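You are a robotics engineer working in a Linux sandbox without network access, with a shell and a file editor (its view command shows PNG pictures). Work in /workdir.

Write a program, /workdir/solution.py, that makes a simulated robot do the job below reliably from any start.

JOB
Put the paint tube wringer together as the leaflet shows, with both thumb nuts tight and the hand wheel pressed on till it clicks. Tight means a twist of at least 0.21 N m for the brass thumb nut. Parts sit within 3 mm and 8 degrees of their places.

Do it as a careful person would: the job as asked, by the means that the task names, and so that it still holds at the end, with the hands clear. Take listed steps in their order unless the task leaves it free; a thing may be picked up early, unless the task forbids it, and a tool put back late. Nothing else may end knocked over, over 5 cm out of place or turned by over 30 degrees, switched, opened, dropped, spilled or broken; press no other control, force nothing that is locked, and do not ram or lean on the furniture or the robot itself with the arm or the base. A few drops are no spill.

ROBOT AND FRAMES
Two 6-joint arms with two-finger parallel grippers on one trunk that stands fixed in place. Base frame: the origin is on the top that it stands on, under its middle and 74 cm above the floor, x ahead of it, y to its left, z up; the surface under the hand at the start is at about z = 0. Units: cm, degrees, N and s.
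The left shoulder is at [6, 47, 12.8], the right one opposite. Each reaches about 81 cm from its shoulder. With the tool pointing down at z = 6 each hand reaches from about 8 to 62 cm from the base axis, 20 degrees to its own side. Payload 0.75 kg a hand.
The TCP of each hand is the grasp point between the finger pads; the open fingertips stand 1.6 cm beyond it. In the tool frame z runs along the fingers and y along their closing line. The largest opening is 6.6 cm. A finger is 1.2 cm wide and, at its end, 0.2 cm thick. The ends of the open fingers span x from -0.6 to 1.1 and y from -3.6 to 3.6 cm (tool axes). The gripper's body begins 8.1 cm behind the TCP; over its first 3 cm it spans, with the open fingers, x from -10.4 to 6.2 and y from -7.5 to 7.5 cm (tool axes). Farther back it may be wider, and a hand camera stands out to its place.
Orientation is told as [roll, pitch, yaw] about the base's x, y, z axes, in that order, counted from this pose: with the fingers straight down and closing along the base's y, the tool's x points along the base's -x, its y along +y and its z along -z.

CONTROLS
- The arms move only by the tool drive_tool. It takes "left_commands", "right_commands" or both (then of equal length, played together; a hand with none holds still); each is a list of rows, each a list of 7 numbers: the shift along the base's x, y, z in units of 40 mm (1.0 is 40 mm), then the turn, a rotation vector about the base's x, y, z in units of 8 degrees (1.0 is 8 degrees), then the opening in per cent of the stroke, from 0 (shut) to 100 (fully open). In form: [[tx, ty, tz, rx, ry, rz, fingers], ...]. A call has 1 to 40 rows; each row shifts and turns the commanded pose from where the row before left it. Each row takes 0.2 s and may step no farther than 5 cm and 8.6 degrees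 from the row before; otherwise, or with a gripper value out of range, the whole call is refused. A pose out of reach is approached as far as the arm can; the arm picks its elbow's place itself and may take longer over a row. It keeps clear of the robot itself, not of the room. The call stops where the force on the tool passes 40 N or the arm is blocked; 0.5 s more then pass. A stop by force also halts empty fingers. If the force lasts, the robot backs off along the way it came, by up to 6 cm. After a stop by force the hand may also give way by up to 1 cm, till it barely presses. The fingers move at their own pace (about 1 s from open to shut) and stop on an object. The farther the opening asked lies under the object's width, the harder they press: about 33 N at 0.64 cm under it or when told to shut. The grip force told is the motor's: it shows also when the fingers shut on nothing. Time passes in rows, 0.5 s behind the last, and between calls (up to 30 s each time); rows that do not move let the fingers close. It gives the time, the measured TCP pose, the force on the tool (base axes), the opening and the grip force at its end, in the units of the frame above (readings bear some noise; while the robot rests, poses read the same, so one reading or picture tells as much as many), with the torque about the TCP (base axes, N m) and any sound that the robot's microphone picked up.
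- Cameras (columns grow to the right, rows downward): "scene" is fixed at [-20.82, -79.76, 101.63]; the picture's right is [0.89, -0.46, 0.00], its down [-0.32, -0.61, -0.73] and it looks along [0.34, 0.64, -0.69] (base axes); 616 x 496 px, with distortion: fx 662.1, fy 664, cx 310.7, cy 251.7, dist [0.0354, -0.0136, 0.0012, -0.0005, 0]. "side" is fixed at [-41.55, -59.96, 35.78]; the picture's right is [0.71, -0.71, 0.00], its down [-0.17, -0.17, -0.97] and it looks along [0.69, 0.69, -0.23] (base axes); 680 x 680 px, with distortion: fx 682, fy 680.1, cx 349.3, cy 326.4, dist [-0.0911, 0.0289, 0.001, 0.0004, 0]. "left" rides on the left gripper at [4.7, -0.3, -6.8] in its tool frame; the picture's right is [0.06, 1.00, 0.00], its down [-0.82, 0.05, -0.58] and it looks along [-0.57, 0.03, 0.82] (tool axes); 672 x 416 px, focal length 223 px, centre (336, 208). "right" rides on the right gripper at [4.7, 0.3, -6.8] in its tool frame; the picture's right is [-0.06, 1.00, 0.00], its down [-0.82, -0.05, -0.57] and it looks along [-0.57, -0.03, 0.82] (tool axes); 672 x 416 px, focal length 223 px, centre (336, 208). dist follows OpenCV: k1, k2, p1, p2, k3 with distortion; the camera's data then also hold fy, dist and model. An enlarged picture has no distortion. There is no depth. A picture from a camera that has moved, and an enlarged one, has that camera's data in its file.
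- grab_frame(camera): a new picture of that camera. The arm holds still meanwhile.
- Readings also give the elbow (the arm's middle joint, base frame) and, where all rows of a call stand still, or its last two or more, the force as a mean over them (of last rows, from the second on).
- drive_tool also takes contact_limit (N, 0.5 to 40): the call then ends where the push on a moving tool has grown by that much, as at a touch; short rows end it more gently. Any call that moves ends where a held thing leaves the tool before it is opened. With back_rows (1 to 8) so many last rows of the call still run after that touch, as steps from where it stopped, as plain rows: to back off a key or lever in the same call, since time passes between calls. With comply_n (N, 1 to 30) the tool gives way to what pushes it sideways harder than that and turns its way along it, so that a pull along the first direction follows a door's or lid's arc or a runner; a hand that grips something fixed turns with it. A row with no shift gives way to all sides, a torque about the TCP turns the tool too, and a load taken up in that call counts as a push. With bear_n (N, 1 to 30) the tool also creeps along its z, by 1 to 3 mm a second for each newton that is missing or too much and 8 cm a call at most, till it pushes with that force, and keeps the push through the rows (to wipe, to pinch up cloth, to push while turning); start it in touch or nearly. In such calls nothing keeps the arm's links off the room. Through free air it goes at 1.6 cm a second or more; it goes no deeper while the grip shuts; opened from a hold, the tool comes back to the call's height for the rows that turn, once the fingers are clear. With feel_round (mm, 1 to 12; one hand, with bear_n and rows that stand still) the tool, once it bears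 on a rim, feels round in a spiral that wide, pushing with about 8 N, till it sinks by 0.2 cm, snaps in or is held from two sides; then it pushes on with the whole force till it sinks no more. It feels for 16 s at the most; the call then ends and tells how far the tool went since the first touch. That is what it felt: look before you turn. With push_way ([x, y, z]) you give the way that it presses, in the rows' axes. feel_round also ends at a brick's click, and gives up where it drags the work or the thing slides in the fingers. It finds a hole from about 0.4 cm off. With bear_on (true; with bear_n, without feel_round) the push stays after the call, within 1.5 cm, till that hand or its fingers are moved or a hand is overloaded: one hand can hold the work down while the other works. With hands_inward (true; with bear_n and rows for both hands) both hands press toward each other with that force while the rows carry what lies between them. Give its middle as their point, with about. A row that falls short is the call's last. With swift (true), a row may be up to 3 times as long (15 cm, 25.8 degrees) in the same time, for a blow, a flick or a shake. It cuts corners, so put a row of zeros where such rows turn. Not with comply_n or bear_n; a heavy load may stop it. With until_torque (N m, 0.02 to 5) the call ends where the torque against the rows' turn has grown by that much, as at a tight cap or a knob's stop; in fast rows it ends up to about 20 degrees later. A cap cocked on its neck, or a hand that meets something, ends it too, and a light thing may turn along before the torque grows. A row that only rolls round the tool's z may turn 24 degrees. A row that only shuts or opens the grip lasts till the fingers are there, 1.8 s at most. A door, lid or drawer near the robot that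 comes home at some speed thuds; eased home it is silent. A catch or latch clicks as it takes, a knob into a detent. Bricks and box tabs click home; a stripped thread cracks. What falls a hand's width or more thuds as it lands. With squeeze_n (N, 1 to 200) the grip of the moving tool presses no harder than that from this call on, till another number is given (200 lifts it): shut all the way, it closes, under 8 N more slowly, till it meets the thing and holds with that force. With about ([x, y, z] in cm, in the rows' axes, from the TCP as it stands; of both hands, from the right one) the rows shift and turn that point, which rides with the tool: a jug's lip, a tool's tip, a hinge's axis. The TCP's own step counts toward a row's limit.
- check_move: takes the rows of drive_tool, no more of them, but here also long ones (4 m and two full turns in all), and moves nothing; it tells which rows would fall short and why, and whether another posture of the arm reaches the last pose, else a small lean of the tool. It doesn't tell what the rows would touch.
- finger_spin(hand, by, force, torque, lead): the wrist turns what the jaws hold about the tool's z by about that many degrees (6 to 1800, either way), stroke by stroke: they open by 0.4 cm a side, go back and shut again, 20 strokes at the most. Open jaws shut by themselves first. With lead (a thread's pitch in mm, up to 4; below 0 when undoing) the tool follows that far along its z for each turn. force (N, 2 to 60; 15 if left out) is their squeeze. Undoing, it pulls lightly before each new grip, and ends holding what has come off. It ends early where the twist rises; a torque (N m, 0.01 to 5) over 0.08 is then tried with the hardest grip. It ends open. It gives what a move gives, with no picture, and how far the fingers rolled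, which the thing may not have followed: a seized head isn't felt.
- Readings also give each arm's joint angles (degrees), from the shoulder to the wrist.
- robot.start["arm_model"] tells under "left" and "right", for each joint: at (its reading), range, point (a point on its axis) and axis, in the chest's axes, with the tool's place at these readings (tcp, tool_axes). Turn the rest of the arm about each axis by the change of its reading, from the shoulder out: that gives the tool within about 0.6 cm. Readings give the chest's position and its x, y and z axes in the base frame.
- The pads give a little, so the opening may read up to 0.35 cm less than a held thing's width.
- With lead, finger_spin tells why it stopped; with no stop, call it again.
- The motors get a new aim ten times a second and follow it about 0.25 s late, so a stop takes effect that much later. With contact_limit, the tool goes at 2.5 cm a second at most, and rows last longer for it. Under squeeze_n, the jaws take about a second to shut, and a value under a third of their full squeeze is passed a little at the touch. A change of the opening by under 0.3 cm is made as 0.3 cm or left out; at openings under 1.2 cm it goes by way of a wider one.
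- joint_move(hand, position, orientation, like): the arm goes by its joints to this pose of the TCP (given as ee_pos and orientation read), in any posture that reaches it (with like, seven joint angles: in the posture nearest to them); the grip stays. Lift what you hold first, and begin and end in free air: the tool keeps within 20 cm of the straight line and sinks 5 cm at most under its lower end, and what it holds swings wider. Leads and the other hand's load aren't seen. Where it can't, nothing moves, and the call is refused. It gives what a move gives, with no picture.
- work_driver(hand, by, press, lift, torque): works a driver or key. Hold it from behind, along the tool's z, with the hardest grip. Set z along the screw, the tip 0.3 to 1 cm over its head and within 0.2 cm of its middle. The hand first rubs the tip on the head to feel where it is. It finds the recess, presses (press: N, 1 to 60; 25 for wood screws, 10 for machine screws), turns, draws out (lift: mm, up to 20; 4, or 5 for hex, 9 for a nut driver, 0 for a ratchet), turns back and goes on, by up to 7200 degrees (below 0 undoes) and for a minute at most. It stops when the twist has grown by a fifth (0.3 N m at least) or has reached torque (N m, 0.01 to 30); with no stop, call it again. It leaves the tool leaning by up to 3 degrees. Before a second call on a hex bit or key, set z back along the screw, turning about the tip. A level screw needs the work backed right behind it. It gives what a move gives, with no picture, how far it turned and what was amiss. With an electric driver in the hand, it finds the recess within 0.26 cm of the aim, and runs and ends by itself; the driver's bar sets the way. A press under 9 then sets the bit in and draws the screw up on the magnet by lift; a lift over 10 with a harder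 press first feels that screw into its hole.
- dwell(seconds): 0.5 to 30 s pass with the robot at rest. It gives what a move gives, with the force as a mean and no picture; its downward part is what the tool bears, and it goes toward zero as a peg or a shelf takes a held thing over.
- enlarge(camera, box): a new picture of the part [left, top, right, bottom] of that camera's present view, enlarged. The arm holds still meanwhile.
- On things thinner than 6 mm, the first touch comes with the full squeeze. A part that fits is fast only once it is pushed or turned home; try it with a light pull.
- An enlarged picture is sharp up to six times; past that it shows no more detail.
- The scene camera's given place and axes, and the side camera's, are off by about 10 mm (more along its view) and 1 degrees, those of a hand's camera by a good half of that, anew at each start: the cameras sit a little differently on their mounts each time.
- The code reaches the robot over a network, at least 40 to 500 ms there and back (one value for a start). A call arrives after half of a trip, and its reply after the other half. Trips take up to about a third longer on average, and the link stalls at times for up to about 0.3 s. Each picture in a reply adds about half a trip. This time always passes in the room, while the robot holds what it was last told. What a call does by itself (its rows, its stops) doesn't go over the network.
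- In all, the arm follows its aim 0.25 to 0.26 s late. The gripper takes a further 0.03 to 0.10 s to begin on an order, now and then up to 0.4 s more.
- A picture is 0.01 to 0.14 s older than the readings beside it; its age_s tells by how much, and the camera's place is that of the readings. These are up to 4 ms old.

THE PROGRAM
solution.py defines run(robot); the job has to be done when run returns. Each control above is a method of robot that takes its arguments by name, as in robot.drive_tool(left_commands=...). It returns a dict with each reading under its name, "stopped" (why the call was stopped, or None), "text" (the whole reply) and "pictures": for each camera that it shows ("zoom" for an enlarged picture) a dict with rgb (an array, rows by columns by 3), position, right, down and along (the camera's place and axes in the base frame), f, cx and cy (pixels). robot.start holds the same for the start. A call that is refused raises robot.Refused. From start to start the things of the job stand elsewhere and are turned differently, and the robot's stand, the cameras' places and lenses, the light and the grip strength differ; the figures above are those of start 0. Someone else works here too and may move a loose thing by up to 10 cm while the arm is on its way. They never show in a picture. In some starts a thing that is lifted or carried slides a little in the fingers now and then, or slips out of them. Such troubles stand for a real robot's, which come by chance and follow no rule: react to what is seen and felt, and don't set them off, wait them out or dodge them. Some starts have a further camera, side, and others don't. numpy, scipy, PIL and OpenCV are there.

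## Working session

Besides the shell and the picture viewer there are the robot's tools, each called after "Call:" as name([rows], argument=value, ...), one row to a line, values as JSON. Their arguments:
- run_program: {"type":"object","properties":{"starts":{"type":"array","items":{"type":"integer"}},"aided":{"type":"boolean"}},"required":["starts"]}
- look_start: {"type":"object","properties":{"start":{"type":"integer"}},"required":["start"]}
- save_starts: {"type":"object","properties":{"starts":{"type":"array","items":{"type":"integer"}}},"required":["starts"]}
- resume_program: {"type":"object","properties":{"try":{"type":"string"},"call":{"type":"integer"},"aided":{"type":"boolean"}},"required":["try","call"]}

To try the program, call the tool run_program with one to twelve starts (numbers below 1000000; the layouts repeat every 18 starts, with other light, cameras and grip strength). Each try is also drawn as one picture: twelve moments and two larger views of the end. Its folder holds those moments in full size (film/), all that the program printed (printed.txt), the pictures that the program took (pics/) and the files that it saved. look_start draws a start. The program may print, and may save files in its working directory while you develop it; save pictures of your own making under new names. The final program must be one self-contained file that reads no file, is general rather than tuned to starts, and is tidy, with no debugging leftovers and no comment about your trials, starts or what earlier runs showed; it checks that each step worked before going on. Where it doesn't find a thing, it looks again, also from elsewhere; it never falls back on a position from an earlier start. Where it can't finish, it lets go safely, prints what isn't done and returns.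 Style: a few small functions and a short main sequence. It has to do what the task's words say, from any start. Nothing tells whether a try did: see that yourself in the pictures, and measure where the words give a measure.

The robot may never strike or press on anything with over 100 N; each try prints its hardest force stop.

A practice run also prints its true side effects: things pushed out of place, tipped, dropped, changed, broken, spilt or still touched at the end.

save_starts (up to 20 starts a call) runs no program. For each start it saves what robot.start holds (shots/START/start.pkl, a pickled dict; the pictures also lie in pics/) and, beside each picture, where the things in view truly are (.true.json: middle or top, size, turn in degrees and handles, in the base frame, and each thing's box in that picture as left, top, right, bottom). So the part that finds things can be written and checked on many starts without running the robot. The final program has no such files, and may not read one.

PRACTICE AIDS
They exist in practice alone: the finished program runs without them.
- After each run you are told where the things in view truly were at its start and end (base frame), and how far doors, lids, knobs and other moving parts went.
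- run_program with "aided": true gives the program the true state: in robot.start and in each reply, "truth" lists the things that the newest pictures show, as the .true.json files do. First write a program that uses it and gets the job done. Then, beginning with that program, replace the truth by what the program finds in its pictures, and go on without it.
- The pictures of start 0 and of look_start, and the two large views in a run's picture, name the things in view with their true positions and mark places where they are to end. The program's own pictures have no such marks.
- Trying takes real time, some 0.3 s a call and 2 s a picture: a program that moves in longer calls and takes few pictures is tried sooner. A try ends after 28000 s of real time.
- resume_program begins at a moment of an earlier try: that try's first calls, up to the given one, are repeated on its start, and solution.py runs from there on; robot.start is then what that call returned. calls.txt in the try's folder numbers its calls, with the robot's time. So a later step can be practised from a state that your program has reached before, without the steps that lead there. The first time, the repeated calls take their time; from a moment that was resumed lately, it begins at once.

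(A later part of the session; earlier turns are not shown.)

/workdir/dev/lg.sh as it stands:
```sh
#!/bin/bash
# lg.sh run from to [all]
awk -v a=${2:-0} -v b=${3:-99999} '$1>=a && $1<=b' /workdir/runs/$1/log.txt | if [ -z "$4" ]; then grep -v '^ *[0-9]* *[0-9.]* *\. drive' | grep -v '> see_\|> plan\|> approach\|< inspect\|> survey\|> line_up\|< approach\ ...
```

```bash
cd /workdir && cut -c1-250 runs/031_start2/log.txt | grep -v '\. drive.*\]  $\|\. joint\|> see\|^left\|^right\|^chest\|see NUT' | sed 's/  */ /g' | awk '/ up | back | shut /{sub(/\[\(.*/,"")}1'
```

```text
 336 739.2 up off [ 0.52 -0.07 4.84] tilt [ 0.88 -1.37] q5 115.4 w 4.35 
 338 741.9 back off [ 0.49 -0.01 4.2 ] tilt [ 0.52 -0.61] q5 0.4 w 4.35 
 339 741.9 nut 0.66 [ 0. -0.03 -0.03]
 340 744.0 err [-0.12 -0.06 -0.38]
 341 745.2 err [-0. 0.01 -0.04]
 342 746.5 shut off [ 0.13 -0.25 1.6 ] tilt [0.23 0.3 ] q5 -0.5 w 2.66 
 343 747.4 more 1.5 0.16 off [ 0.14 -0.27 1.6 ] tilt [0.13 0.52] q5 0.4 w 2.66 [([27.4, -0.3, 12.0], -177.0, 0), ([23.9, 4.2, 6.5], -89.0, 0)]
 344 748.2 more 3.0 0.14 off [ 0.13 -0.28 1.6 ] tilt [0.1 0.57] q5 1.7 w 2.62 [([27.4, -0.3, 12.0], -177.0, 0), ([23.9, 4.2, 6.5], -89.0, 0)]
 345 749.1 more 4.5 0.20 off [ 0.11 -0.31 1.6 ] tilt [0.01 0.5 ] q5 3.2 w 2.62 [([27.4, -0.3, 12.0], -177.0, 0), ([23.9, 4.2, 6.5], -89.0, 0)]
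 346 750.1 more 6.0 0.21 off [ 0.1 -0.31 1.6 ] tilt [-0.02 0.55] q5 4.4 w 2.62 [([27.4, -0.3, 12.0], -177.0, 0), ([23.9, 4.2, 6.5], -89.0, 0)]
 347 751.0 more 7.5 0.26 off [ 0.1 -0.33 1.6 ] tilt [0.1 0.44] q5 5.8 w 2.62 [([27.4, -0.3, 12.0], -177.0, 0), ([23.9, 4.2, 6.5], -89.0, 0)]
 348 751.8 more 9.0 0.36 off [ 0.09 -0.33 1.6 ] tilt [0.08 0.49] q5 6.9 w 2.62 [([27.4, -0.3, 12.0], -178.0, 0), ([23.9, 4.2, 6.5], -89.0, 0)]
 349 752.7 more 10.5 0.32 off [ 0.1 -0.35 1.6 ] tilt [-0.04 0.44] q5 8.9 w 2.62 [([27.4, -0.3, 12.0], -179.0, 0), ([23.9, 4.2, 6.5], -89.0, 0)]
 350 753.5 more 12.0 0.42 off [ 0.09 -0.34 1.6 ] tilt [0.06 0.4 ] q5 9.7 w 2.62 [([27.4, -0.3, 12.0], -180.0, 0), ([23.9, 4.2, 6.5], -89.0, 0)]
 351 754.4 more 13.5 0.41 off [ 0.08 -0.34 1.6 ] tilt [0.03 0.45] q5 11.0 w 2.62 [([27.4, -0.3, 12.0], 179.0, 0), ([23.9, 4.2, 6.5], -89.0, 0)]
 352 755.4 more 15.0 0.46 off [ 0.08 -0.35 1.58] tilt [0.1 0.43] q5 12.6 w 2.62 [([27.4, -0.3, 12.0], 179.0, 0), ([23.9, 4.2, 6.5], -89.0, 0)]
 354 758.1 up off [ 0.16 -0.49 4.5 ] tilt [0.26 0.44] q5 14.6 w 4.45 
 356 760.1 back off [ 0.19 -0.44 3.96] tilt [0.05 1. ] q5 59.1 w 4.45 
 357 760.1 nut 0.62 [ 0.03 -0.02 -0.04]
 358 762.0 err [-0.27 0.11 -0.09]
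 359 763.3 err [ 0.03 0.11 -0.04]
 360 764.5 shut off [-0.09 -0.18 1.65] tilt [-0.24 -0.27] q5 59.1 w 2.69 
 361 765.4 more 1.5 0.15 off [-0.09 -0.16 1.64] tilt [-0.07 -0.51] q5 59.5 w 2.69 [([27.4, -0.3, 12.0], 178.0, 0), ([23.9, 4.2, 6.5], -89.0, 0)]
 362 766.2 more 3.0 0.21 off [-0.08 -0.14 1.64] tilt [-0.04 -0.52] q5 60.7 w 2.69 [([27.4, -0.3, 12.0], 178.0, 0), ([23.9, 4.2, 6.5], -89.0, 0)]
 363 767.1 more 4.5 0.21 off [-0.07 -0.13 1.63] tilt [-0.11 -0.45] q5 62.4 w 2.69 [([27.4, -0.3, 12.0], 178.0, 0), ([23.9, 4.2, 6.5], -89.0, 0)]
 364 768.0 more 6.0 0.17 off [-0.06 -0.11 1.63] tilt [-0.1 -0.44] q5 64.0 w 2.66 [([27.4, -0.3, 12.0], 178.0, 0), ([23.9, 4.2, 6.5], -89.0, 0)]
 365 768.8 more 7.5 0.11 off [-0.04 -0.08 1.63] tilt [-0.09 -0.44] q5 65.8 w 2.66 [([27.4, -0.3, 12.0], 178.0, 0), ([23.9, 4.2, 6.5], -89.0, 0)]
 366 769.7 more 9.0 0.12 off [-0.03 -0.08 1.63] tilt [-0.07 -0.45] q5 67.1 w 2.62 [([27.4, -0.3, 12.0], 178.0, 0), ([23.9, 4.2, 6.5], -89.0, 0)]
 367 770.6 more 10.5 0.18 off [-0. -0.05 1.63] tilt [ 0. -0.39] q5 68.7 w 2.62 [([27.4, -0.3, 12.0], 178.0, 0), ([23.9, 4.2, 6.5], -89.0, 0)]
 368 771.4 more 12.0 0.26 off [ 0.01 -0.04 1.63] tilt [-0.04 -0.35] q5 69.7 w 2.62 [([27.4, -0.3, 12.0], 178.0, 0), ([23.9, 4.2, 6.5], -89.0, 0)]
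 369 772.3 more 13.5 0.30 off [ 0.04 -0.03 1.63] tilt [ 0.05 -0.29] q5 71.1 w 2.62 [([27.4, -0.3, 12.0], 178.0, 0), ([23.9, 4.2, 6.5], -89.0, 0)]
 370 773.1 more 15.0 0.35 off [ 0.05 -0.02 1.64] tilt [ 0.07 -0.32] q5 72.3 w 2.62 [([27.4, -0.3, 12.0], 178.0, 0), ([23.9, 4.2, 6.5], -89.0, 0)]
 371 774.0 more 16.5 0.41 off [0.06 0. 1.64] tilt [ 0.02 -0.27] q5 73.7 w 2.62 [([27.4, -0.3, 12.0], 178.0, 0), ([23.9, 4.2, 6.5], -89.0, 0)]
 372 774.9 more 18.0 0.44 off [0.07 0.01 1.64] tilt [ 0.04 -0.3 ] q5 74.9 w 2.62 [([27.4, -0.3, 12.0], 177.0, 0), ([23.9, 4.2, 6.5], -89.0, 0)]
 373 775.7 more 19.5 0.45 off [0.09 0.02 1.64] tilt [-0.02 -0.24] q5 76.4 w 2.62 [([27.4, -0.3, 12.0], 177.0, 0), ([23.9, 4.2, 6.5], -89.0, 0)]
 374 776.6 more 21.0 0.43 off [0.09 0.04 1.63] tilt [ 0.07 -0.21] q5 77.7 w 2.62 [([27.4, -0.3, 12.0], 176.0, 0), ([23.8, 4.2, 6.5], -89.0, 0)]
 375 776.6 END off [0.09 0.04 1.63] tilt [ 0.07 -0.21] q5 77.7 w 2.62 [([27.4, -0.3, 12.0], 176.0, 0), ([23.8, 4.2, 6.5], -89.0, 0)]
 375 776.6 END real 394
```

```bash
cd /workdir && dev/lg.sh 030_start2 273 276 all | cut -c1-330;  grep -n 'left tool went' runs/0{28,29,30}_start2/log.txt | sed 's/.*the left tool went/went/' | cut -c1-200; for r in 022_start0 022_start2; do grep -A4 'bear 5' runs/$r/log.txt | grep 'drive_\|bear 5' | cut -c1-150 | sed 's/  */ /g' | head -24; done
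```

```text
 273 629.3 . drive_ l 8 {'bear_n': 5, 'push_way': [0.006834041182501531, -0.015630711750975267, -0.9998544777772765], 'feel_round': 3} [27.34 0.06 13.94] w 2.62 F [-12.8 12.1 16.7] tq [0.52, 0.22, 0.03] the left tool wen
 273 629.3 bear 5 {'feel_round': 3} [0.01 0.06 1.48] [-0.2 -0.2 0. ] -> [ 0.14 -0.21 0.38] [-1.8 0.1 -0. ] F [-0.22, -2.0, 8.96] 
 273 629.3 BORNE off [0.15 0.02 1.84] tilt [-0.37 -0.88] q5 24.7 w 2.62 [([27.5, -0.4, 12.6], -135.0, 0), ([23.9, 4.1, 6.5], -89.0, 0)]
 274 630.4 . drive_ l 1 {'squeeze_n': 200} [28.21 -0.07 13.02] w 4.48 F [-10.7 10.9 1.8] tq [-0.19, 0.06, 0.08] 
 275 631.9 . drive_ l 4 [28.34 -0.36 16.76] w 4.42 F [-2.8 4.6 -6.1] tq [-0.23, -0.04, -0.01] 
 275 631.9 up off [ 1.15 -0.47 4.67] tilt [ 1.22 -1.88] q5 24.8 w 4.42 [([27.5, -0.4, 12.6], -135.0, 0), ([24.0, 4.1, 6.5], -89.0, 0)]
 276 632.8 . joint_ l 0 {'hand': 'left', 'position': [28.34, -0.36, 16.76], 'orientation': [-1.0, -3.8, -88.7]} [28.36 -0.4 16.52] w 4.42 F [0.9 0. 3.2] tq [-0.08, -0.04, -0.02] 
went since the first touch: [0.03, -0.23, -0.3] | stopped in row 8 (left hand): it sank and bears again, or is held from two sides; the commanded pose is now the measured one
went since the first touch: [0.03, -0.23, -0.3]
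went since the first touch: [0.03, -0.25, -0.3] | stopped in row 8 (left hand): it sank and bears again, or is held from two sides; the commanded pose is now the measured one
went since the first touch: [0.09, -0.06, -0.16]
 66 220.8 bear 5 [0.04 0.09 5.89] [-0.2 -0. -0.2] -> [0.03 0.08 0.24] [-2.8 -0. -0.6] F [3.79, -5.43, 0.86] 
 67 222.2 . drive_ l 1 [30.88 9.39 7.03] w 3.01 F [ 1.4 -1.6 2.3] tq [0.07, 0.1, 0.02] 
 68 224.2 . drive_ l 7 [30.83 9.36 13.34] w 3.01 F [-1.1 -0.1 -6.5] tq [-0.17, -0.06, -0.01] 
 100 281.9 bear 5 [-0.03 0.04 4.63] [ 0. -0. -0.1] -> [-0.03 0.04 0.01] [-2.1 -1.5 -0.8] F [4.67, -6.09, 4.54] 
 101 282.9 . drive_ l 1 [30.62 4.72 8.36] w 2.21 F [-0.9 1.1 3.4] tq [-0.14, -0.15, 0.0] 
 102 285.1 . drive_ l 8 [30.33 5.02 12.45] w 2.21 F [-1.6 -0.9 -6.8] tq [-0.25, -0.06, 0.02] 
 121 317.8 bear 5 [-0.08 0.11 4.77] [-0.2 0.3 0.2] -> [ 0.01 0.06 -0.06] [-0.4 0.3 -0. ] F [-0.08, -0.04, 7.0] 
 122 318.9 . drive_ l 1 [30.66 13.92 8.75] w 2.21 F [-0.2 -0.5 3.6] tq [0.22, 0.07, 0.01] 
 123 320.9 . drive_ l 7 [29. 13.56 14.94] w 2.21 F [ 0.7 -0.4 -5.9] tq [-0.19, -0.14, -0.05] 
 143 351.6 bear 5 [ 0.01 -0.05 3.43] [-0.6 -0. -0.4] -> [ 0.06 -0.25 1.87] [-1.8 -0. -0.3] F [1.22, -1.79, 3.93] 
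 144 354.0 . drive_ l 2 {'bear_n': 9, 'push_way': [0.0019309242900936354, -0.008552240371289323, -0.9999615646193696], 'feel_round': 4} [30.88 9.01
 145 358.8 . drive_ l 21 {'bear_n': 5, 'push_way': [-0.0019309242900936354, 0.008552240371289323, 0.9999615646193696]} [30.9 9.03 15.38] w 2.4 F [
 145 358.8 bear 5 [ 0.04 -0.34 1.27] [-2.1 -0. -0.3] -> [ 0.08 -0.26 5.92] [0.2 0. 0.1] F [-1.81, 2.95, -7.45] 
 146 360.0 . drive_ l 3 [30.88 9.3 15.46] w 2.4 F [ 8.2 -13.3 -0.6] tq [0.23, 0.11, -0.01] 
 153 370.2 bear 5 [ 0.03 -0.02 3.63] [ 0.7 0. -0.3] -> [ 0.04 -0.09 0.27] [-0.2 -0. -0.5] F [1.23, -1.68, 1.72] 
 154 371.4 . drive_ l 1 [30.83 9.07 9.59] w 3.01 F [-0.3 -0.6 3.4] tq [0.18, 0.03, 0.03] 
 155 373.6 . drive_ l 8 [30.97 7.68 15.74] w 3.01 F [-7. 12.7 -5.5] tq [-0.21, -0.12, 0.03] 
 192 438.8 bear 5 [-0.01 0.04 2.02] [-0.2 0.2 0.1] -> [-0. -0.06 -0.09] [-1.6 -0.4 -0.1] F [3.37, -6.21, 5.66] 
 193 439.8 . drive_ l 1 [30.98 4.59 10.83] w 2.21 F [ 1.9 -4.4 6.5] tq [-0.01, -0.1, 0.0] 
 194 441.8 . drive_ l 7 [30.83 4.78 15.31] w 2.21 F [-0.8 0.2 -5.8] tq [-0.21, -0.12, 0.02] 
 230 511.0 bear 5 [-0.03 0.02 2.07] [ 0. -0.2 0.3] -> [-0.01 -0.04 0.12] [-1.1 -1.1 0. ] F [0.86, -0.51, 4.78] 
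 231 512.0 . drive_ l 1 [30.67 13.75 10.81] w 2.14 F [-0.6 4.8 8.3] tq [0.17, 0.19, -0.06] 
 232 514.0 . drive_ l 7 [30.84 13.56 16.85] w 2.21 F [ 1. -0.6 -6.8] tq [-0.26, -0.11, 0.02] 
 69 233.1 bear 5 [-0.02 0.05 6.1 ] [-0.2 -0. 0.1] -> [ 0.07 -0.05 0.71] [-1.6 -0. -0.1] F [1.26, -2.08, 1.3] 
 70 250.8 . drive_ l 2 {'bear_n': 9, 'push_way': [-0.0, -0.0, -1.0], 'feel_round': 4} [25.79 4.5 6.8 ] w 2.4 F [ 18.4 -20.3 6.5] tq [0.32, 0.0
 71 251.9 . drive_ l 1 [25.42 4.77 6.55] w 3.14 F [11.7 -9.8 2.3] tq [-0.14, -0.1, -0.03] 
 72 254.1 . drive_ l 8 [23.88 5.36 11.22] w 3.01 F [-0.9 1.6 -6.5] tq [-0.15, -0.12, -0.01] 
 108 318.1 bear 5 [-0.03 -0.01 4.83] [-0.4 -0.2 -0.2] -> [-0.05 0.08 -0.01] [-1.5 -1. -0.5] F [5.5, -8.81, 5.28] 
 109 319.2 . drive_ l 1 [25.71 -0.4 8.52] w 2.21 F [ 0.3 -2. 4.4] tq [-0.12, -0.04, 0.03] 
 110 321.3 . drive_ l 7 [27.35 0.16 13.01] w 2.21 F [-9.9 16.2 -5. ] tq [-0.21, -0.08, 0.05] 
 130 356.0 bear 5 [0.04 0.02 4.83] [-0.3 -0.2 -0. ] -> [ 0.06 -0.02 0.1 ] [-1. -0.3 -0.1] F [-0.11, -1.35, 6.95] 
 131 357.4 . drive_ l 1 [25.43 9.05 8.54] w 2.21 F [ 1.3 -1.5 3.5] tq [0.14, -0.01, 0.02] 
 132 359.7 . drive_ l 8 [23.66 8.72 14.55] w 2.21 F [-0.4 1.1 -6. ] tq [-0.15, -0.13, -0.07] 
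 151 390.4 bear 5 [0.05 0.04 3.13] [-0.5 -0. -0.2] -> [-0. 0.01 0.03] [-2.6 -0. -0.7] F [3.79, -7.18, 1.93] 
 152 391.4 . drive_ l 1 [25.73 4.32 9.37] w 3.01 F [0.1 0.2 2. ] tq [-0.01, -0.05, 0.01] 
 153 393.7 . drive_ l 8 [25.62 4.65 14.15] w 3.01 F [-0.8 -0.2 -5.5] tq [-0.16, -0.06, 0.03] 
 190 466.5 bear 5 [-0.03 -0.06 2.05] [-0.6 -0.3 0.1] -> [ 0.02 -0.02 -0.16] [-1.5 -0.6 -0. ] F [3.81, -8.93, 5.96] 
 191 467.5 . drive_ l 1 [25.85 -0.25 11.04] w 2.21 F [ 1.5 -3.8 2.6] tq [-0.05, -0.05, -0.01] 
 192 469.6 . drive_ l 7 [25.76 -0.05 15.85] w 2.21 F [-3.2 4.5 -5.7] tq [-0.14, -0.14, -0.03] 
 227 540.0 bear 5 [-0.03 0.01 2.33] [-0.1 -0.2 0. ] -> [ 0.03 -0.04 -0.08] [-0.5 -0.2 0.1] F [0.36, -1.28, 7.91] 
 228 541.1 . drive_ l 1 [25.63 8.94 10.8 ] w 2.18 F [-0.8 1. 5.6] tq [0.16, 0.08, -0.03] 
 229 543.2 . drive_ l 7 [25.69 8.69 16.96] w 2.21 F [-0.8 1.4 -6.7] tq [-0.18, -0.12, -0.02] 
 249 575.7 bear 5 [-0.04 0.04 2.09] [1.1 1. 0.2] -> [-0.06 -0.02 -0.26] [-0.2 0.5 -0.2] F [3.68, -6.6, 4.96] 
 250 576.8 . drive_ l 1 [25.6 4.41 12.07] w 5.12 F [ 2. -3.5 3. ] tq [0.05, 0.03, 0.0] 
 251 578.9 . drive_ l 7 [25.56 4.45 16.9 ] w 5.12 F [-0.2 2.4 -5.7] tq [-0.21, 0.02, 0.03] 
```

```bash
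cd /workdir && grep -h -A6 '> check' runs/022_start[02]/log.txt | grep 'see [A-Z]' | grep -v FRAME | cut -c1-150; grep -h -o 'sound[^|]*' runs/*/log.txt | sort | uniq -c | head; grep -h -i -o '[^|]*\(thud\|click\)[^|]*' runs/*/log.txt | sort | uniq -c | head
```

```text
  70  224.2  see BRASS 0.74 [31.13  9.11  5.71] rot [-0.3  0.5 -0.3] true [31.0, 8.2, 5.8] yaw -1.0 tilt 90 #57
 104  285.1  see BLOCK 0.78 [31.12  4.57  7.02] rot [ 0.  -0.5  0.4] true [31.0, 4.5, 7.1] yaw 90.0 tilt 0 #74
 125  320.9  see BLOCK 0.85 [31.14 13.5   7.13] rot [-0.6 -0.6  0.2] true [31.0, 13.5, 7.1] yaw -90.0 tilt 0 #84
 157  373.6  see STEEL 0.75 [31.12  9.12  8.33] rot [0.1 1.8 0.4] true [31.0, 9.1, 8.4] yaw -1.0 tilt 90 #99
 196  441.8  see BLOCK 0.81 [31.1   4.52  9.63] rot [-0.4 -3.   0.1] true [31.0, 4.5, 9.7] yaw -90.0 tilt 3 #116
 234  514.0  see BLOCK 0.78 [31.16 13.47  9.66] rot [-0.7 -2.4 -0.1] true [31.0, 13.4, 9.7] yaw -90.0 tilt 2 #133
  74  254.1  see BRASS 0.78 [25.99  4.44  5.71] rot [-0.2 -0.2  0.7] true [25.9, 3.3, 5.8] yaw 0.0 tilt 90 #57
 112  321.3  see BLOCK 0.84 [26.   -0.26  7.16] rot [-1.7 -0.6  0.6] true [26.0, -0.5, 7.1] yaw -90.0 tilt 0 #74
 134  359.7  see BLOCK 0.75 [25.93  8.81  7.23] rot [-9.8  0.6  0.8] true [25.9, 8.6, 7.2] yaw 91.0 tilt 10 #84
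 155  393.7  see STEEL 0.74 [25.93  4.29  8.32] rot [-0.2  0.6  0.2] true [25.9, 4.1, 8.4] yaw 180.0 tilt 90 #94
 194  469.6  see BLOCK 0.82 [25.96 -0.12  9.67] rot [-0.7 -1.4  0.7] true [25.9, -0.4, 9.7] yaw 91.0 tilt 1 #111
 231  543.2  see BLOCK 0.83 [25.93  8.77  9.69] rot [ 0.  -1.6  0.7] true [25.9, 8.6, 9.7] yaw -89.0 tilt 1 #128
 253  578.9  see PLATE 0.85 [25.85  4.4  10.89] rot [0.6 0.5 0.7] true [25.8, 4.2, 10.9] yaw -90.0 tilt 0 #139
```

```bash
cd /workdir && wc -l src/*.py && cat src/a_geo.py src/b_pic.py src/c_shapes.py
```

```text
  140 src/a_geo.py
  149 src/b_pic.py
  187 src/c_shapes.py
  195 src/d_kin.py
  153 src/e_cal.py
   87 src/f_see.py
  158 src/g_pick.py
   72 src/h_fit.py
   17 src/m_main.py
  224 src/z_dev.py
 1382 total
import collections
import copy
import dataclasses
import functools
import itertools

import cv2
import numpy as np
from scipy.optimize import least_squares
from scipy.spatial import ConvexHull
from scipy.spatial.transform import Rotation

X, Y, Z = np.eye(3)


# ---------------------------------------------------------------- poses

def unit(v):
    return v / np.linalg.norm(v, axis=-1, keepdims=True)


def turn(axis, degrees):
    return Rotation.from_rotvec(np.radians(degrees) * np.asarray(axis, float)).as_matrix()


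def rotvec(R):
    return Rotation.from_matrix(R).as_rotvec()


def pose(p=(0, 0, 0), R=np.eye(3)):
    T = np.eye(4)
    T[:3, :3], T[:3, 3] = R, p
    return T


def inv(T):
    return pose(-T[:3, :3].T @ T[:3, 3], T[:3, :3].T)


def apply(T, points):
    return np.asarray(points, float) @ T[:3, :3].T + T[:3, 3]


def twist(T):
    """A pose as six numbers: shift and rotation vector."""
    return np.r_[T[:3, 3], rotvec(T[:3, :3])]


def untwist(v):
    return pose(v[:3], Rotation.from_rotvec(v[3:]).as_matrix())


def between(a, b):
    """The angle between two directions, in degrees."""
    return np.degrees(np.arctan2(np.linalg.norm(np.cross(a, b)), a @ b))


def onto(a, b):
    """The least turn that takes direction a to direction b."""
    return turn(unit(np.cross(a, b) + 1e-12), between(a, b))


# ---------------------------------------------------------------- shapes

def box(x, y, z):
    return np.array([(a, b, c) for a in x for b in y for c in z], float)


def lathe(rings, at=(0, 0), sides=40):
    """Corners of a convex round body about z, from (height, radius) pairs."""
    a = np.arange(sides) * 2 * np.pi / sides
    return np.vstack([np.c_[at[0] + r * np.cos(a), at[1] + r * np.sin(a), np.full(sides, z)] for z, r in rings])


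class Shape:
    """A union of convex bodies, with points along its edges to compare with pictures."""

    def __init__(self, bodies, spacing, holes=(), plain=()):
        hulls = [ConvexHull(b) for b in [*bodies, *plain]]
        self.corners = np.vstack([h.points[h.vertices] for h in hulls])
        self.radius = np.linalg.norm(np.ptp(self.corners, axis=0)) / 2
        self.planes = [np.unique(h.equations.round(6), axis=0) for h in hulls]
        rows = [self.edge_points(h, spacing) for h in hulls[:len(bodies)]]
        rows = np.vstack(rows) if rows else np.zeros((0, 12))
        rows = rows[self.stands_out(rows)]
        for centre, radius, up in holes:
            a = np.linspace(0, 2 * np.pi, int(12 * radius / spacing) + 8, endpoint=False)
            out = np.c_[np.cos(a), np.sin(a), 0 * a]
            rows = np.vstack([rows, np.c_[centre + radius * out, np.cross(Z, out), np.tile(np.r_[0, 0, up, 0, 0, up], (len(a), 1))]])
        self.rows = rows
        self.keep(slice(None))

    def keep(self, which):
        self.points, self.along, self.n1, self.n2 = np.split(self.rows[which], 4, axis=1)
        bend = (self.n1 * self.n2).sum(1)
        self.sharp = (bend < 0.915) | (bend > 0.999999)

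    @staticmethod
    def edge_points(hull, spacing):
        rows, normals = [], hull.equations[:, :3]
        for i, (corners, beside) in enumerate(zip(hull.simplices, hull.neighbors)):
            for k, j in enumerate(beside):
                if j > i and normals[i] @ normals[j] < 0.9999:
                    a, b = hull.points[np.delete(corners, k)]
                    n = int(np.linalg.norm(b - a) / spacing + (0.618 * len(rows)) % 1) or int(len(rows) % 2 == 0)
                    t = (np.arange(n)[:, None] + 0.5) / max(n, 1)
                    rows.append(np.c_[a + t * (b - a), np.tile(np.r_[unit(b - a), normals[i], normals[j]], (n, 1))])
        return np.vstack(rows)

    def stands_out(self, rows):
        """Tells the edges of the union from those that are buried or lie flush with another body."""
        p, along, n1, n2 = np.split(rows, 4, axis=1)
        filled = 0
        for a in (np.arange(16) + 0.5) * np.pi / 8:
            filled = filled + self.inside(p + 0.01 * (np.cos(a) * n1 + np.sin(a) * np.cross(along, n1)))
        covered = self.inside(p + 0.01 * unit(n1 + n2))
        return (filled < 16) & ((filled < 8) | (filled > 9) | (~covered & ((n1 * n2).sum(1) > 0.9)))

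    def inside(self, points, margin=0.0):
        hit = np.zeros(len(points), bool)
        for planes in self.planes:
            hit |= (points @ planes[:, :3].T + planes[:, 3]).max(1) < margin
        return hit

    def hides(self, eye, points, margin=-0.015):
        """Which of the points this shape hides from the eye (all in its own axes)."""
        hidden = np.zeros(len(points), bool)
        for planes in self.planes:
            start = planes[:, :3] @ eye + planes[:, 3] - margin
            rate = (points - eye) @ planes[:, :3].T
            t = -start / np.where(abs(rate) < 1e-9, 1e-9, rate)
            hidden |= np.where(rate < 0, t, 0).max(1) < np.where(rate >= 0, t, 1).min(1).clip(max=1)
        return hidden

    def facing(self, eye):
        """Edge points that show from the eye if nothing is in the way, and which of them are outline."""
        a, b = ((eye - self.points) * self.n1).sum(1) > 0, ((eye - self.points) * self.n2).sum(1) > 0
        return (a != b) | (a & b & self.sharp), a != b


# ---------------------------------------------------------------- pictures

class View:
    """One picture, the pose of its camera, and the (shape, pose) of things that may be in the way."""

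    def __init__(self, picture, camera, cover=()):
        self.rgb, self.camera, self.eye, self.cover = np.ascontiguousarray(picture['rgb']), camera, camera[:3, 3], list(cover)
        self.f, self.centre = picture['f'], np.array([picture['cx'], picture['cy']]) - 0.5
        self.size = np.array(self.rgb.shape[1::-1])
        self.tone = np.sqrt(self.rgb.astype(np.float32) / np.float32(max(np.percentile(self.rgb[::4, ::4], 90), 60)) + 0.01)
        self.blurred = {}

    def smooth(self, sigma):
        if sigma not in self.blurred:
            self.blurred[sigma] = cv2.GaussianBlur(self.tone, (0, 0), sigma)
        return self.blurred[sigma]

    def project(self, points):
        c = (points - self.eye) @ self.camera[:3, :3]
        return self.centre + self.f * c[..., :2] / np.maximum(c[..., 2:], 0.3)

    def ray(self, pixel):
        d = (np.asarray(pixel, float) - self.centre) / self.f
        return unit(np.concatenate([d, np.ones_like(d[..., :1])], -1)) @ self.camera[:3, :3].T

    def shows(self, points):
        pixels = self.project(points)
        seen = ((pixels > 3) & (pixels < self.size - 4)).all(-1)
        for shape, T in self.cover:
            seen[seen] = ~shape.hides(apply(inv(T), self.eye), apply(inv(T), points[seen]))
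        return seen


def sample(image, pixels):
    return cv2.remap(image, pixels.astype(np.float32), None, cv2.INTER_LINEAR, borderMode=cv2.BORDER_REPLICATE)


def shown(view, shape, T, most=1400):
    """Indices of the shape's edge points that the view would show at pose T."""
    eye = apply(inv(T), view.eye)
    index = np.flatnonzero(shape.facing(eye)[0])
    if len(index) > most:
        index = index[np.linspace(0, len(index) - 1, most).astype(int)]
    index = index[view.shows(apply(T, shape.points[index]))]
    return index[~shape.hides(eye, shape.points[index])]


def trace(view, shape, T, index):
    """Pixels of edge points, the directions across the edges, and how far each moves across per twist of the shape."""
    p, C = shape.points[index], inv(view.camera) @ T
    c, uv = apply(C, p), view.project(apply(T, p))
    across = unit(view.project(apply(T, p + 0.01 * shape.along[index])) - uv + 1e-12)[:, ::-1] * [-1, 1]
    g = view.f / c[:, 2:] * np.c_[across, -(across * c[:, :2]).sum(1) / c[:, 2]] @ C[:3, :3]
    return uv, across, np.c_[g, np.cross(p, g)]


def steps_across(view, uv, across, reach):
    """Offsets along each point's cross line, and the strength of the colour step there (zero off the peaks)."""
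    stride = max(1.0, reach / 12)
    s = np.arange(-int(reach / stride) - 2, int(reach / stride) + 3) * stride
    image, along = view.smooth(round(0.7 * stride, 1)), across[:, ::-1] * [-1, 1]
    profile = sum(sample(image, (uv + side * stride * along)[:, None] + s[:, None] * across[:, None]) for side in (-2, 0, 2))
    g = np.linalg.norm(profile[:, 2:] - profile[:, :-2], axis=2) / 3
    a, b, c = g[:, :-2], g[:, 1:-1], g[:, 2:]
    peak = (b > a) & (b >= c)
    offset = s[2:-2] + stride * 0.5 * (a - c) / np.minimum(a - 2 * b + c, -1e-9) * peak
    return offset, peak * b ** 2 / (b ** 2 + 0.05 ** 2)


def agreement(view, shape, T):
    """The share of the shape's edges that the picture bears out at pose T: in all, and in the direction where it is least."""
    index = shown(view, shape, T)
    if len(index) < 12:
        return 0.0
    uv, across, _ = trace(view, shape, T, index)
    offset, strength = steps_across(view, uv, across, 3)
    met = (strength * np.exp(-0.5 * (offset / 1.2) ** 2)).max(1)
    least = np.linalg.eigvals(np.linalg.solve(across.T @ across + np.eye(2), (across.T * met) @ across)).real.min()
    return float(met.mean() + least) / 2


def leeway(shift, degrees, axes=np.eye(3)):
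    """How far a pose may be off along and about the given axes, as a covariance in the base frame."""
    both = np.kron(np.eye(2), axes)
    return both @ np.diag(np.r_[np.ones(3) * shift, np.ones(3) * np.radians(degrees)] ** 2) @ both.T


def fit(view, shape, T, doubt, reaches=(16, 8, 4, 2.5), base=None):
    """Moves pose T till the shape's edges lie on the picture's, and gives the agreement and the pose.
    What the picture leaves open stays near base, within the doubt."""
    base = T if base is None else base
    both = np.kron(np.eye(2), base[:3, :3])
    hold = both.T @ np.linalg.inv(doubt) @ both
    for reach in reaches:
        index = shown(view, shape, T)
        if len(index) < 12:
            return 0.0, T
        uv, across, _ = trace(view, shape, T, index)
        offset, strength = steps_across(view, uv, across, reach)
        for sigma in reach * np.array([0.6, 0.5, 0.4, 0.3, 0.3]):
            now, _, J = trace(view, shape, T, index)
            miss = offset - ((now - uv) * across).sum(1)[:, None]
            like = strength * np.exp(-0.5 * (miss / sigma) ** 2)
            share = 60 / len(index) / sigma ** 2 * like / (like.sum(1, keepdims=True) + 0.15)
            T = T @ untwist(np.linalg.solve((J.T * share.sum(1)) @ J + hold, J.T @ (share * miss).sum(1) - hold @ twist(inv(base) @ T)))
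    return agreement(view, shape, T), T


def edge_maps(view, scale):
    """For eight directions, how strong an edge lies near each pixel of the picture shrunk by scale."""
    image = cv2.GaussianBlur(cv2.resize(view.tone, None, fx=1 / scale, fy=1 / scale, interpolation=cv2.INTER_AREA), (0, 0), 0.6)
    gx, gy = cv2.Sobel(image, -1, 1, 0) / 4, cv2.Sobel(image, -1, 0, 1) / 4
    xx, yy, xy = (gx * gx).sum(2), (gy * gy).sum(2), (gx * gy).sum(2)
    power, maps = xx + yy + 1e-9, []
    for a in np.arange(8) * np.pi / 8:
        aligned = (xx * np.cos(a) ** 2 + yy * np.sin(a) ** 2 + xy * np.sin(2 * a)) / power
        strength = (power / (power + 0.1 ** 2) * aligned ** 4).astype(np.float32)
        maps.append(cv2.GaussianBlur(cv2.dilate(strength, np.ones((2, 2))), (0, 0), 0.9))
    return np.array(maps)


def rank(view, shape, guesses, doubt):
    """Slides each guessed pose over the picture as far as the doubt allows. Gives (score, pose), best first, and the grain in pixels."""
    per_cm = view.f / np.mean([np.linalg.norm(T[:3, 3] - view.eye) for T in guesses])
    scale = max(1.0, per_cm * (2 * shape.radius) ** 0.7 / 36)
    n = int(np.linalg.eigvalsh(doubt[:3, :3])[-1] ** 0.5 * per_cm / scale / 1.5) + 1
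    shifts, pad = (np.mgrid[-n:n + 1, -n:n + 1].reshape(2, -1).T * 1.5).round().astype(int), 2 * n + 2
    maps, ranked = np.pad(edge_maps(view, scale), ((0, 0), (pad, pad), (pad, pad))), []
    for T in guesses:
        index = shown(view, shape, T, most=140)
        if len(index) >= 20:
            uv, across, _ = trace(view, shape, T, index)
            u, v = ((uv + 0.5) / scale + 0.5).astype(int).T + pad
            k = (np.arctan2(across[:, 1], across[:, 0]) * 8 / np.pi).round().astype(int) % 8
            score = maps.take(np.ravel_multi_index((k, v, u), maps.shape) + (shifts @ [1, maps.shape[2]])[:, None]).sum(1) / (len(index) + 10)
            middle = apply(T, shape.points[index].mean(0))
            J = (view.project(middle + 0.01 * np.eye(3)) - view.project(middle)).T / 0.01
            slide = doubt[:3, :3] @ J.T @ np.linalg.solve(J @ doubt[:3, :3] @ J.T, scale * shifts[score.argmax()])
            ranked.append((score.max(), pose(slide) @ T))
    return sorted(ranked, key=lambda r: -r[0]), scale


def search(view, shape, guesses, doubt, keep=6):
    """The agreement and the pose of the best fit that the guesses lead to."""
    ranked, scale = rank(view, shape, guesses, doubt)
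    fits = [fit(view, shape, T, doubt, np.maximum(scale * np.array([4, 2.5, 1.5, 1, 0]), 2.5)) for _, T in ranked[:keep]]
    return max(fits, key=lambda r: r[0], default=(0.0, guesses[0]))


# ---------------------------------------------------------------- the wringer's shapes (cm)

BOARD_TOP, BASE_TOP, SLOT_FLOOR, POST_TOP, STUD_TOP = 0.6, 2.0, 5.2, 10.5, 12.3
SLOT_X, POST_Y, STUD_X, DOWEL_X = 1.95, 4.5, 1.5, -3.45


def frame_shape(*more):
    """Its origin lies on the table, under the middle of its base."""
    rounding = [(0.38 * (1 - np.cos(a)), BASE_TOP - 0.38 * (1 - np.sin(a))) for a in np.radians(np.arange(0, 91, 22.5))] + [(0, BOARD_TOP)]
    bodies = [np.vstack([box((i - 6.42, 6.42 - i), (i - 7.51, 7.51 - i), (z - 1e-4,)) for i, z in rounding])]
    for s in (1, -1):
        y = s * POST_Y
        bodies.append(box((SLOT_X - 0.645, SLOT_X + 0.645), (y - 0.495, y + 0.495), (BASE_TOP, SLOT_FLOOR)))
        for e in (1, -1):
            bodies.append(np.vstack([box(SLOT_X + e * np.array([0.645, 2.19]), (y - 0.495, y + 0.495), (BASE_TOP, POST_TOP - 0.23)),
                                     box(SLOT_X + e * np.array([0.83, 2.19]), (y - 0.41, y + 0.41), (POST_TOP,))]))
        bodies.append(lathe([(POST_TOP, 0.29), (STUD_TOP - 0.13, 0.29), (STUD_TOP - 0.01, 0.2)], (SLOT_X - s * STUD_X, y), 24))
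        bodies.append(lathe([(BASE_TOP, 0.39), (3.07, 0.39), (3.38, 0.28)], (DOWEL_X, s * 1.6), 24))
    shape = Shape([*bodies, *more], 0.15)
    shape.keep(shape.points[:, 2] > BASE_TOP - 0.39)
    return shape


@functools.cache
def fingers_shape(width):
    """Both fingers at this opening, in the tool's axes. Only their ends have edges that are worth comparing."""
    def section(s, x, y, z):
        return box(x, s * (width / 2 + np.array(y)), (z,))
    ends = [np.vstack([section(s, (-0.145, 0.855), (0, 0.144), 1.6), section(s, (-1.8, 1.76), (0.46, 2.21), -3)]) for s in (1, -1)]
    roots = [np.vstack([section(s, (-1.5, 1.7), (0.35, 1.9), -2), section(s, (-2.6, 3), (0.2, 4), -6.5)]) for s in (1, -1)]
    shape = Shape(ends, 0.1, plain=roots)
    shape.keep(shape.points[:, 2] > -1.6)
    return shape


def block_shape():
    """The flanges run along x."""
    body = np.vstack([box((-0.6, 0.6), (-0.565, 0.565), (-0.6, 0.6)), box((-0.5, 0.5), (-0.565, 0.565), (-0.7, 0.7))])
    flange = np.vstack([box((-1.05, 1.05), (0.565,), (-0.35, 0.35)), box((-1.05, 1.05), (0.645, 0.875), (-0.43, 0.43))])
    return Shape([body, flange, -flange], 0.05)


def nut_shape():
    bodies = [lathe([(-0.7, 0.99), (-0.3, 0.99)]), lathe([(-0.3, 1.32), (-0.2, 1.385), (0.6, 1.385), (0.7, 1.33)])]
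    return Shape(bodies, 0.06, holes=[((0, 0, 0.7 * s), 0.32, s) for s in (1, -1)])


def wheel_shape():
    bodies, a = [lathe([(-1.5, 1.0), (0.2, 1.0)])], np.radians(np.r_[-15:16:5, 165:196:5])
    for b in a + np.arange(6)[:, None] * np.pi / 6:
        r = 2.32 + 0.074 * np.cos(12 * a)
        bodies.append(np.vstack([np.c_[(r - i) * np.cos(b), (r - i) * np.sin(b), 0 * b + z] for z, i in ((0.1, 0.19), (0.3, 0), (1.3, 0), (1.5, 0.19))]))
    return Shape(bodies, 0.08)


def roller_shape(stub):
    """It lies along y, the stub toward -y."""
    bodies = [lathe([(-3.3, 1.08), (-3.21, 1.24), (3.21, 1.24), (3.3, 1.08)]), lathe([(-3.9, 0.78), (3.9, 0.78)]), lathe([(-5.6, 0.6), (5.6, 0.6)])]
    bodies += stub * [lathe([(5.6, 0.39), (7.15, 0.39), (7.28, 0.3)])]
    return Shape([b @ turn(X, 90).T for b in bodies], 0.1)


def plate_shape():
    return Shape([box((-2.3, 2.3), (-5.7, 5.7), (-0.4, 0.4))], 0.1, holes=[((-s * STUD_X, s * POST_Y, 0.4 * u), 0.375, u) for s in (1, -1) for u in (1, -1)])


def bed_shape():
    return Shape([box((-1.7, 1.7), (-2.8, 2.8), (-2.4, 2.4))], 0.1)


def leaflet_shape():
    """The printed face of the easel; its origin lies on the table, under the ridge."""
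    return Shape([np.vstack([box((-9.65, -9.5), (-21, 21), (0,)), box((0, 0.15), (-21, 21), (26.5,))])], 0.5)


FRAME, LEAFLET = frame_shape(), leaflet_shape()
BRIDGED_FRAME = frame_shape(plate_shape().corners + [SLOT_X, 0, POST_TOP + 0.4])


# ---------------------------------------------------------------- the parts

FINGERTIP, WIDEST = 1.6, 6.6
Grip = collections.namedtuple('Grip', 'pose width cost final')


def grips(across, width, depths, leans, final=(), middle=0 * Z):
    """Tool poses in a part's axes. The fingers close across one axis, lean about it, and reach some depth past the middle.
    With the final leans, the best first, the part can be fitted."""
    found = []
    for y, lean, depth in itertools.product((across, -across), leans, depths):
        z = turn(across, lean) @ -Z
        cost = depths.index(depth) + (abs(lean - final[0]) / 15 if lean in final else 0)
        found.append(Grip(pose(middle + (depth - FINGERTIP) * z, np.c_[np.cross(y, z), y, z]), width, cost, lean in final))
    return found


def spins(axis, count):
    return [turn(axis, 360 * k / count) for k in range(count)]


@dataclasses.dataclass(eq=False)
class Kind:
    shape: Shape
    twins: list  # turns that leave it looking the same
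    rests: list  # how it can lie on a flat top, the right way up first
    leans: list  # how else it may be found lying
    grips: list
    keys: list  # its points that first meet the frame
    entry: float  # how far short of its place they meet it
    play: float  # how closely they have to be lined up
    axis: np.ndarray = None  # set if its turn about this axis doesn't matter

    def height(self, R):
        return -(self.shape.corners @ R[2]).min()

    def headings(self, lies):
        """The given ways of lying at all headings that look different."""
        found = []
        for R in [H @ L for L in lies for H in spins(Z, 48 if self.shape.radius > 4 else 24)]:
            if not found or np.einsum('fij,tij->ft', found, R @ np.array(self.twins)).max() < 2.999:
                found.append(R)
        return found

    def align(self, R, to):
        """Orientation R, turned as little as will make the part look as it does at orientation to."""
        to = max((to @ S for S in self.twins), key=lambda W: (W * R).sum())
        return to if self.axis is None else onto(R @ self.axis, to @ self.axis) @ R


UPRIGHT, ROUND, HALF = np.eye(3), range(-165, 181, 15), range(-75, 91, 15)
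FLIPS = [UPRIGHT, turn(Z, 180), turn(X, 180), turn(Y, 180)]
ROLLER = dict(rests=[UPRIGHT], leans=[], grips=grips(X, 2.48, [0.6], range(-30, 31, 10), (0, -10, 10)),
              keys=[(0, -POST_Y, -0.6), (0, POST_Y, -0.6)], play=0.1, axis=Y)
BRASS_ROLLER = Kind(roller_shape(True), [UPRIGHT], entry=5.3, **ROLLER)
STEEL_ROLLER = Kind(roller_shape(False), spins(Z, 2), entry=2.7, **ROLLER)
BLOCK = dict(shape=block_shape(), twins=FLIPS, rests=[UPRIGHT, turn(X, 90), turn(Y, 90)], leans=[turn(X, 28), turn(Y, 28)],
             grips=grips(Y, 1.75, [0.4, 0.15], HALF, (0, -15, 15, -30, 30)) + grips(X, 2.1, [0.4, 0.15], HALF),
             keys=[(-1, 0, -0.7), (1, 0, -0.7)], play=0.1)
SPACER_BLOCK, PRESSURE_BLOCK = Kind(entry=4.1, **BLOCK), Kind(entry=1.5, **BLOCK)
PLATE = Kind(plate_shape(), spins(Z, 2), [UPRIGHT, turn(Y, 90), turn(Y, 180)], [],
             grips(X, 4.6, [0.4, 0.1], range(-30, 31, 10), (0, -10, 10)) + grips(X, 4.6, [0.1], [180]),
             keys=[(-STUD_X, POST_Y, -0.4), (STUD_X, -POST_Y, -0.4)], entry=1.8, play=0.05)
NUT = Kind(nut_shape(), spins(Z, 24), [UPRIGHT, turn(X, 90), turn(X, 180)], [turn(X, 20), turn(X, 52)],
           grips(X, 2.77, [0.55, 0.3], ROUND, (0,), 0.2 * Z), keys=[(0, 0, -0.7)], entry=1.0, play=0.035, axis=Z)
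BED = Kind(bed_shape(), spins(Z, 2), [UPRIGHT, turn(X, 90), turn(Y, 90)], [],
           grips(Y, 5.6, [0], range(-30, 31, 15), (0, -15, 15), 0.9 * Z) + grips(X, 3.4, [0], range(-30, 31, 15), (), 0.9 * Z),
           keys=[(0, -1.6, -2.4), (0, 1.6, -2.4)], entry=1.4, play=0.05)
WHEEL = Kind(wheel_shape(), spins(Z, 12), [UPRIGHT, turn(X, 90) @ turn(Z, 15), turn(X, 180)], [turn(X, 53), turn(X, 53) @ turn(Z, 15)],
             [g._replace(pose=pose(R=turn(Z, 15)) @ g.pose) for g in grips(X, 4.7, [0.5], ROUND, (-45,), 0.8 * Z)],
             keys=[(0, 0, -1.5)], entry=1.7, play=0.04, axis=Z)


@dataclasses.dataclass(eq=False)
class Part:
    name: str
    kind: Kind
    place: np.ndarray  # where it belongs, in the frame's axes
    tint: tuple = ((0.9, 0.85), (1.22, 9))  # the least and the most of red over green, and of green over blue
    hand: str = 'left'  # which hand fits it
    pose: np.ndarray = None  # where it was last seen lying
    fitted: bool = False

    def looks_right(self, view, T):
        """Whether most of the part would be in view at T, and its colour shows there."""
        points = apply(T, 0.7 * self.kind.shape.points[::5])
        seen = view.shows(points)
        if seen.mean() < 0.55:
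            return False
        colour = sample(view.tone, view.project(points[seen])[None])[0].mean(0)
        return (colour[:2] / colour[1:] > self.tint[0]).all() and (colour[:2] / colour[1:] < self.tint[1]).all()


def leaflet_steps():
    """The parts in the leaflet's order."""
    def in_slot(height, y=0.0):
        return pose([SLOT_X, y, SLOT_FLOOR + height])
    sides = (-POST_Y, POST_Y)
    return [Part('brass roller', BRASS_ROLLER, in_slot(0.6), ((0.9, 1.11), (1.22, 9))),
            *[Part('white spacer block', SPACER_BLOCK, in_slot(1.9, y)) for y in sides],
            Part('steel roller', STEEL_ROLLER, in_slot(3.2), ((0.9, 0.85), (1.22, 1.11))),
            *[Part('red pressure block', PRESSURE_BLOCK, in_slot(4.5, y), ((1.22, 0.85), (9, 9))) for y in sides],
            Part('bridge plate', PLATE, pose([SLOT_X, 0, POST_TOP + 0.4])),
            *[Part('thumb nut', NUT, pose([SLOT_X - np.sign(y) * STUD_X, y, POST_TOP + 1.5])) for y in sides],
            Part('tube bed', BED, pose([DOWEL_X, 0, BASE_TOP + 2.4])),
            Part('hand wheel', WHEEL, in_slot(0.6, -7.1) @ pose(R=turn(X, 90) @ turn(Z, -15)), hand='right')]
```

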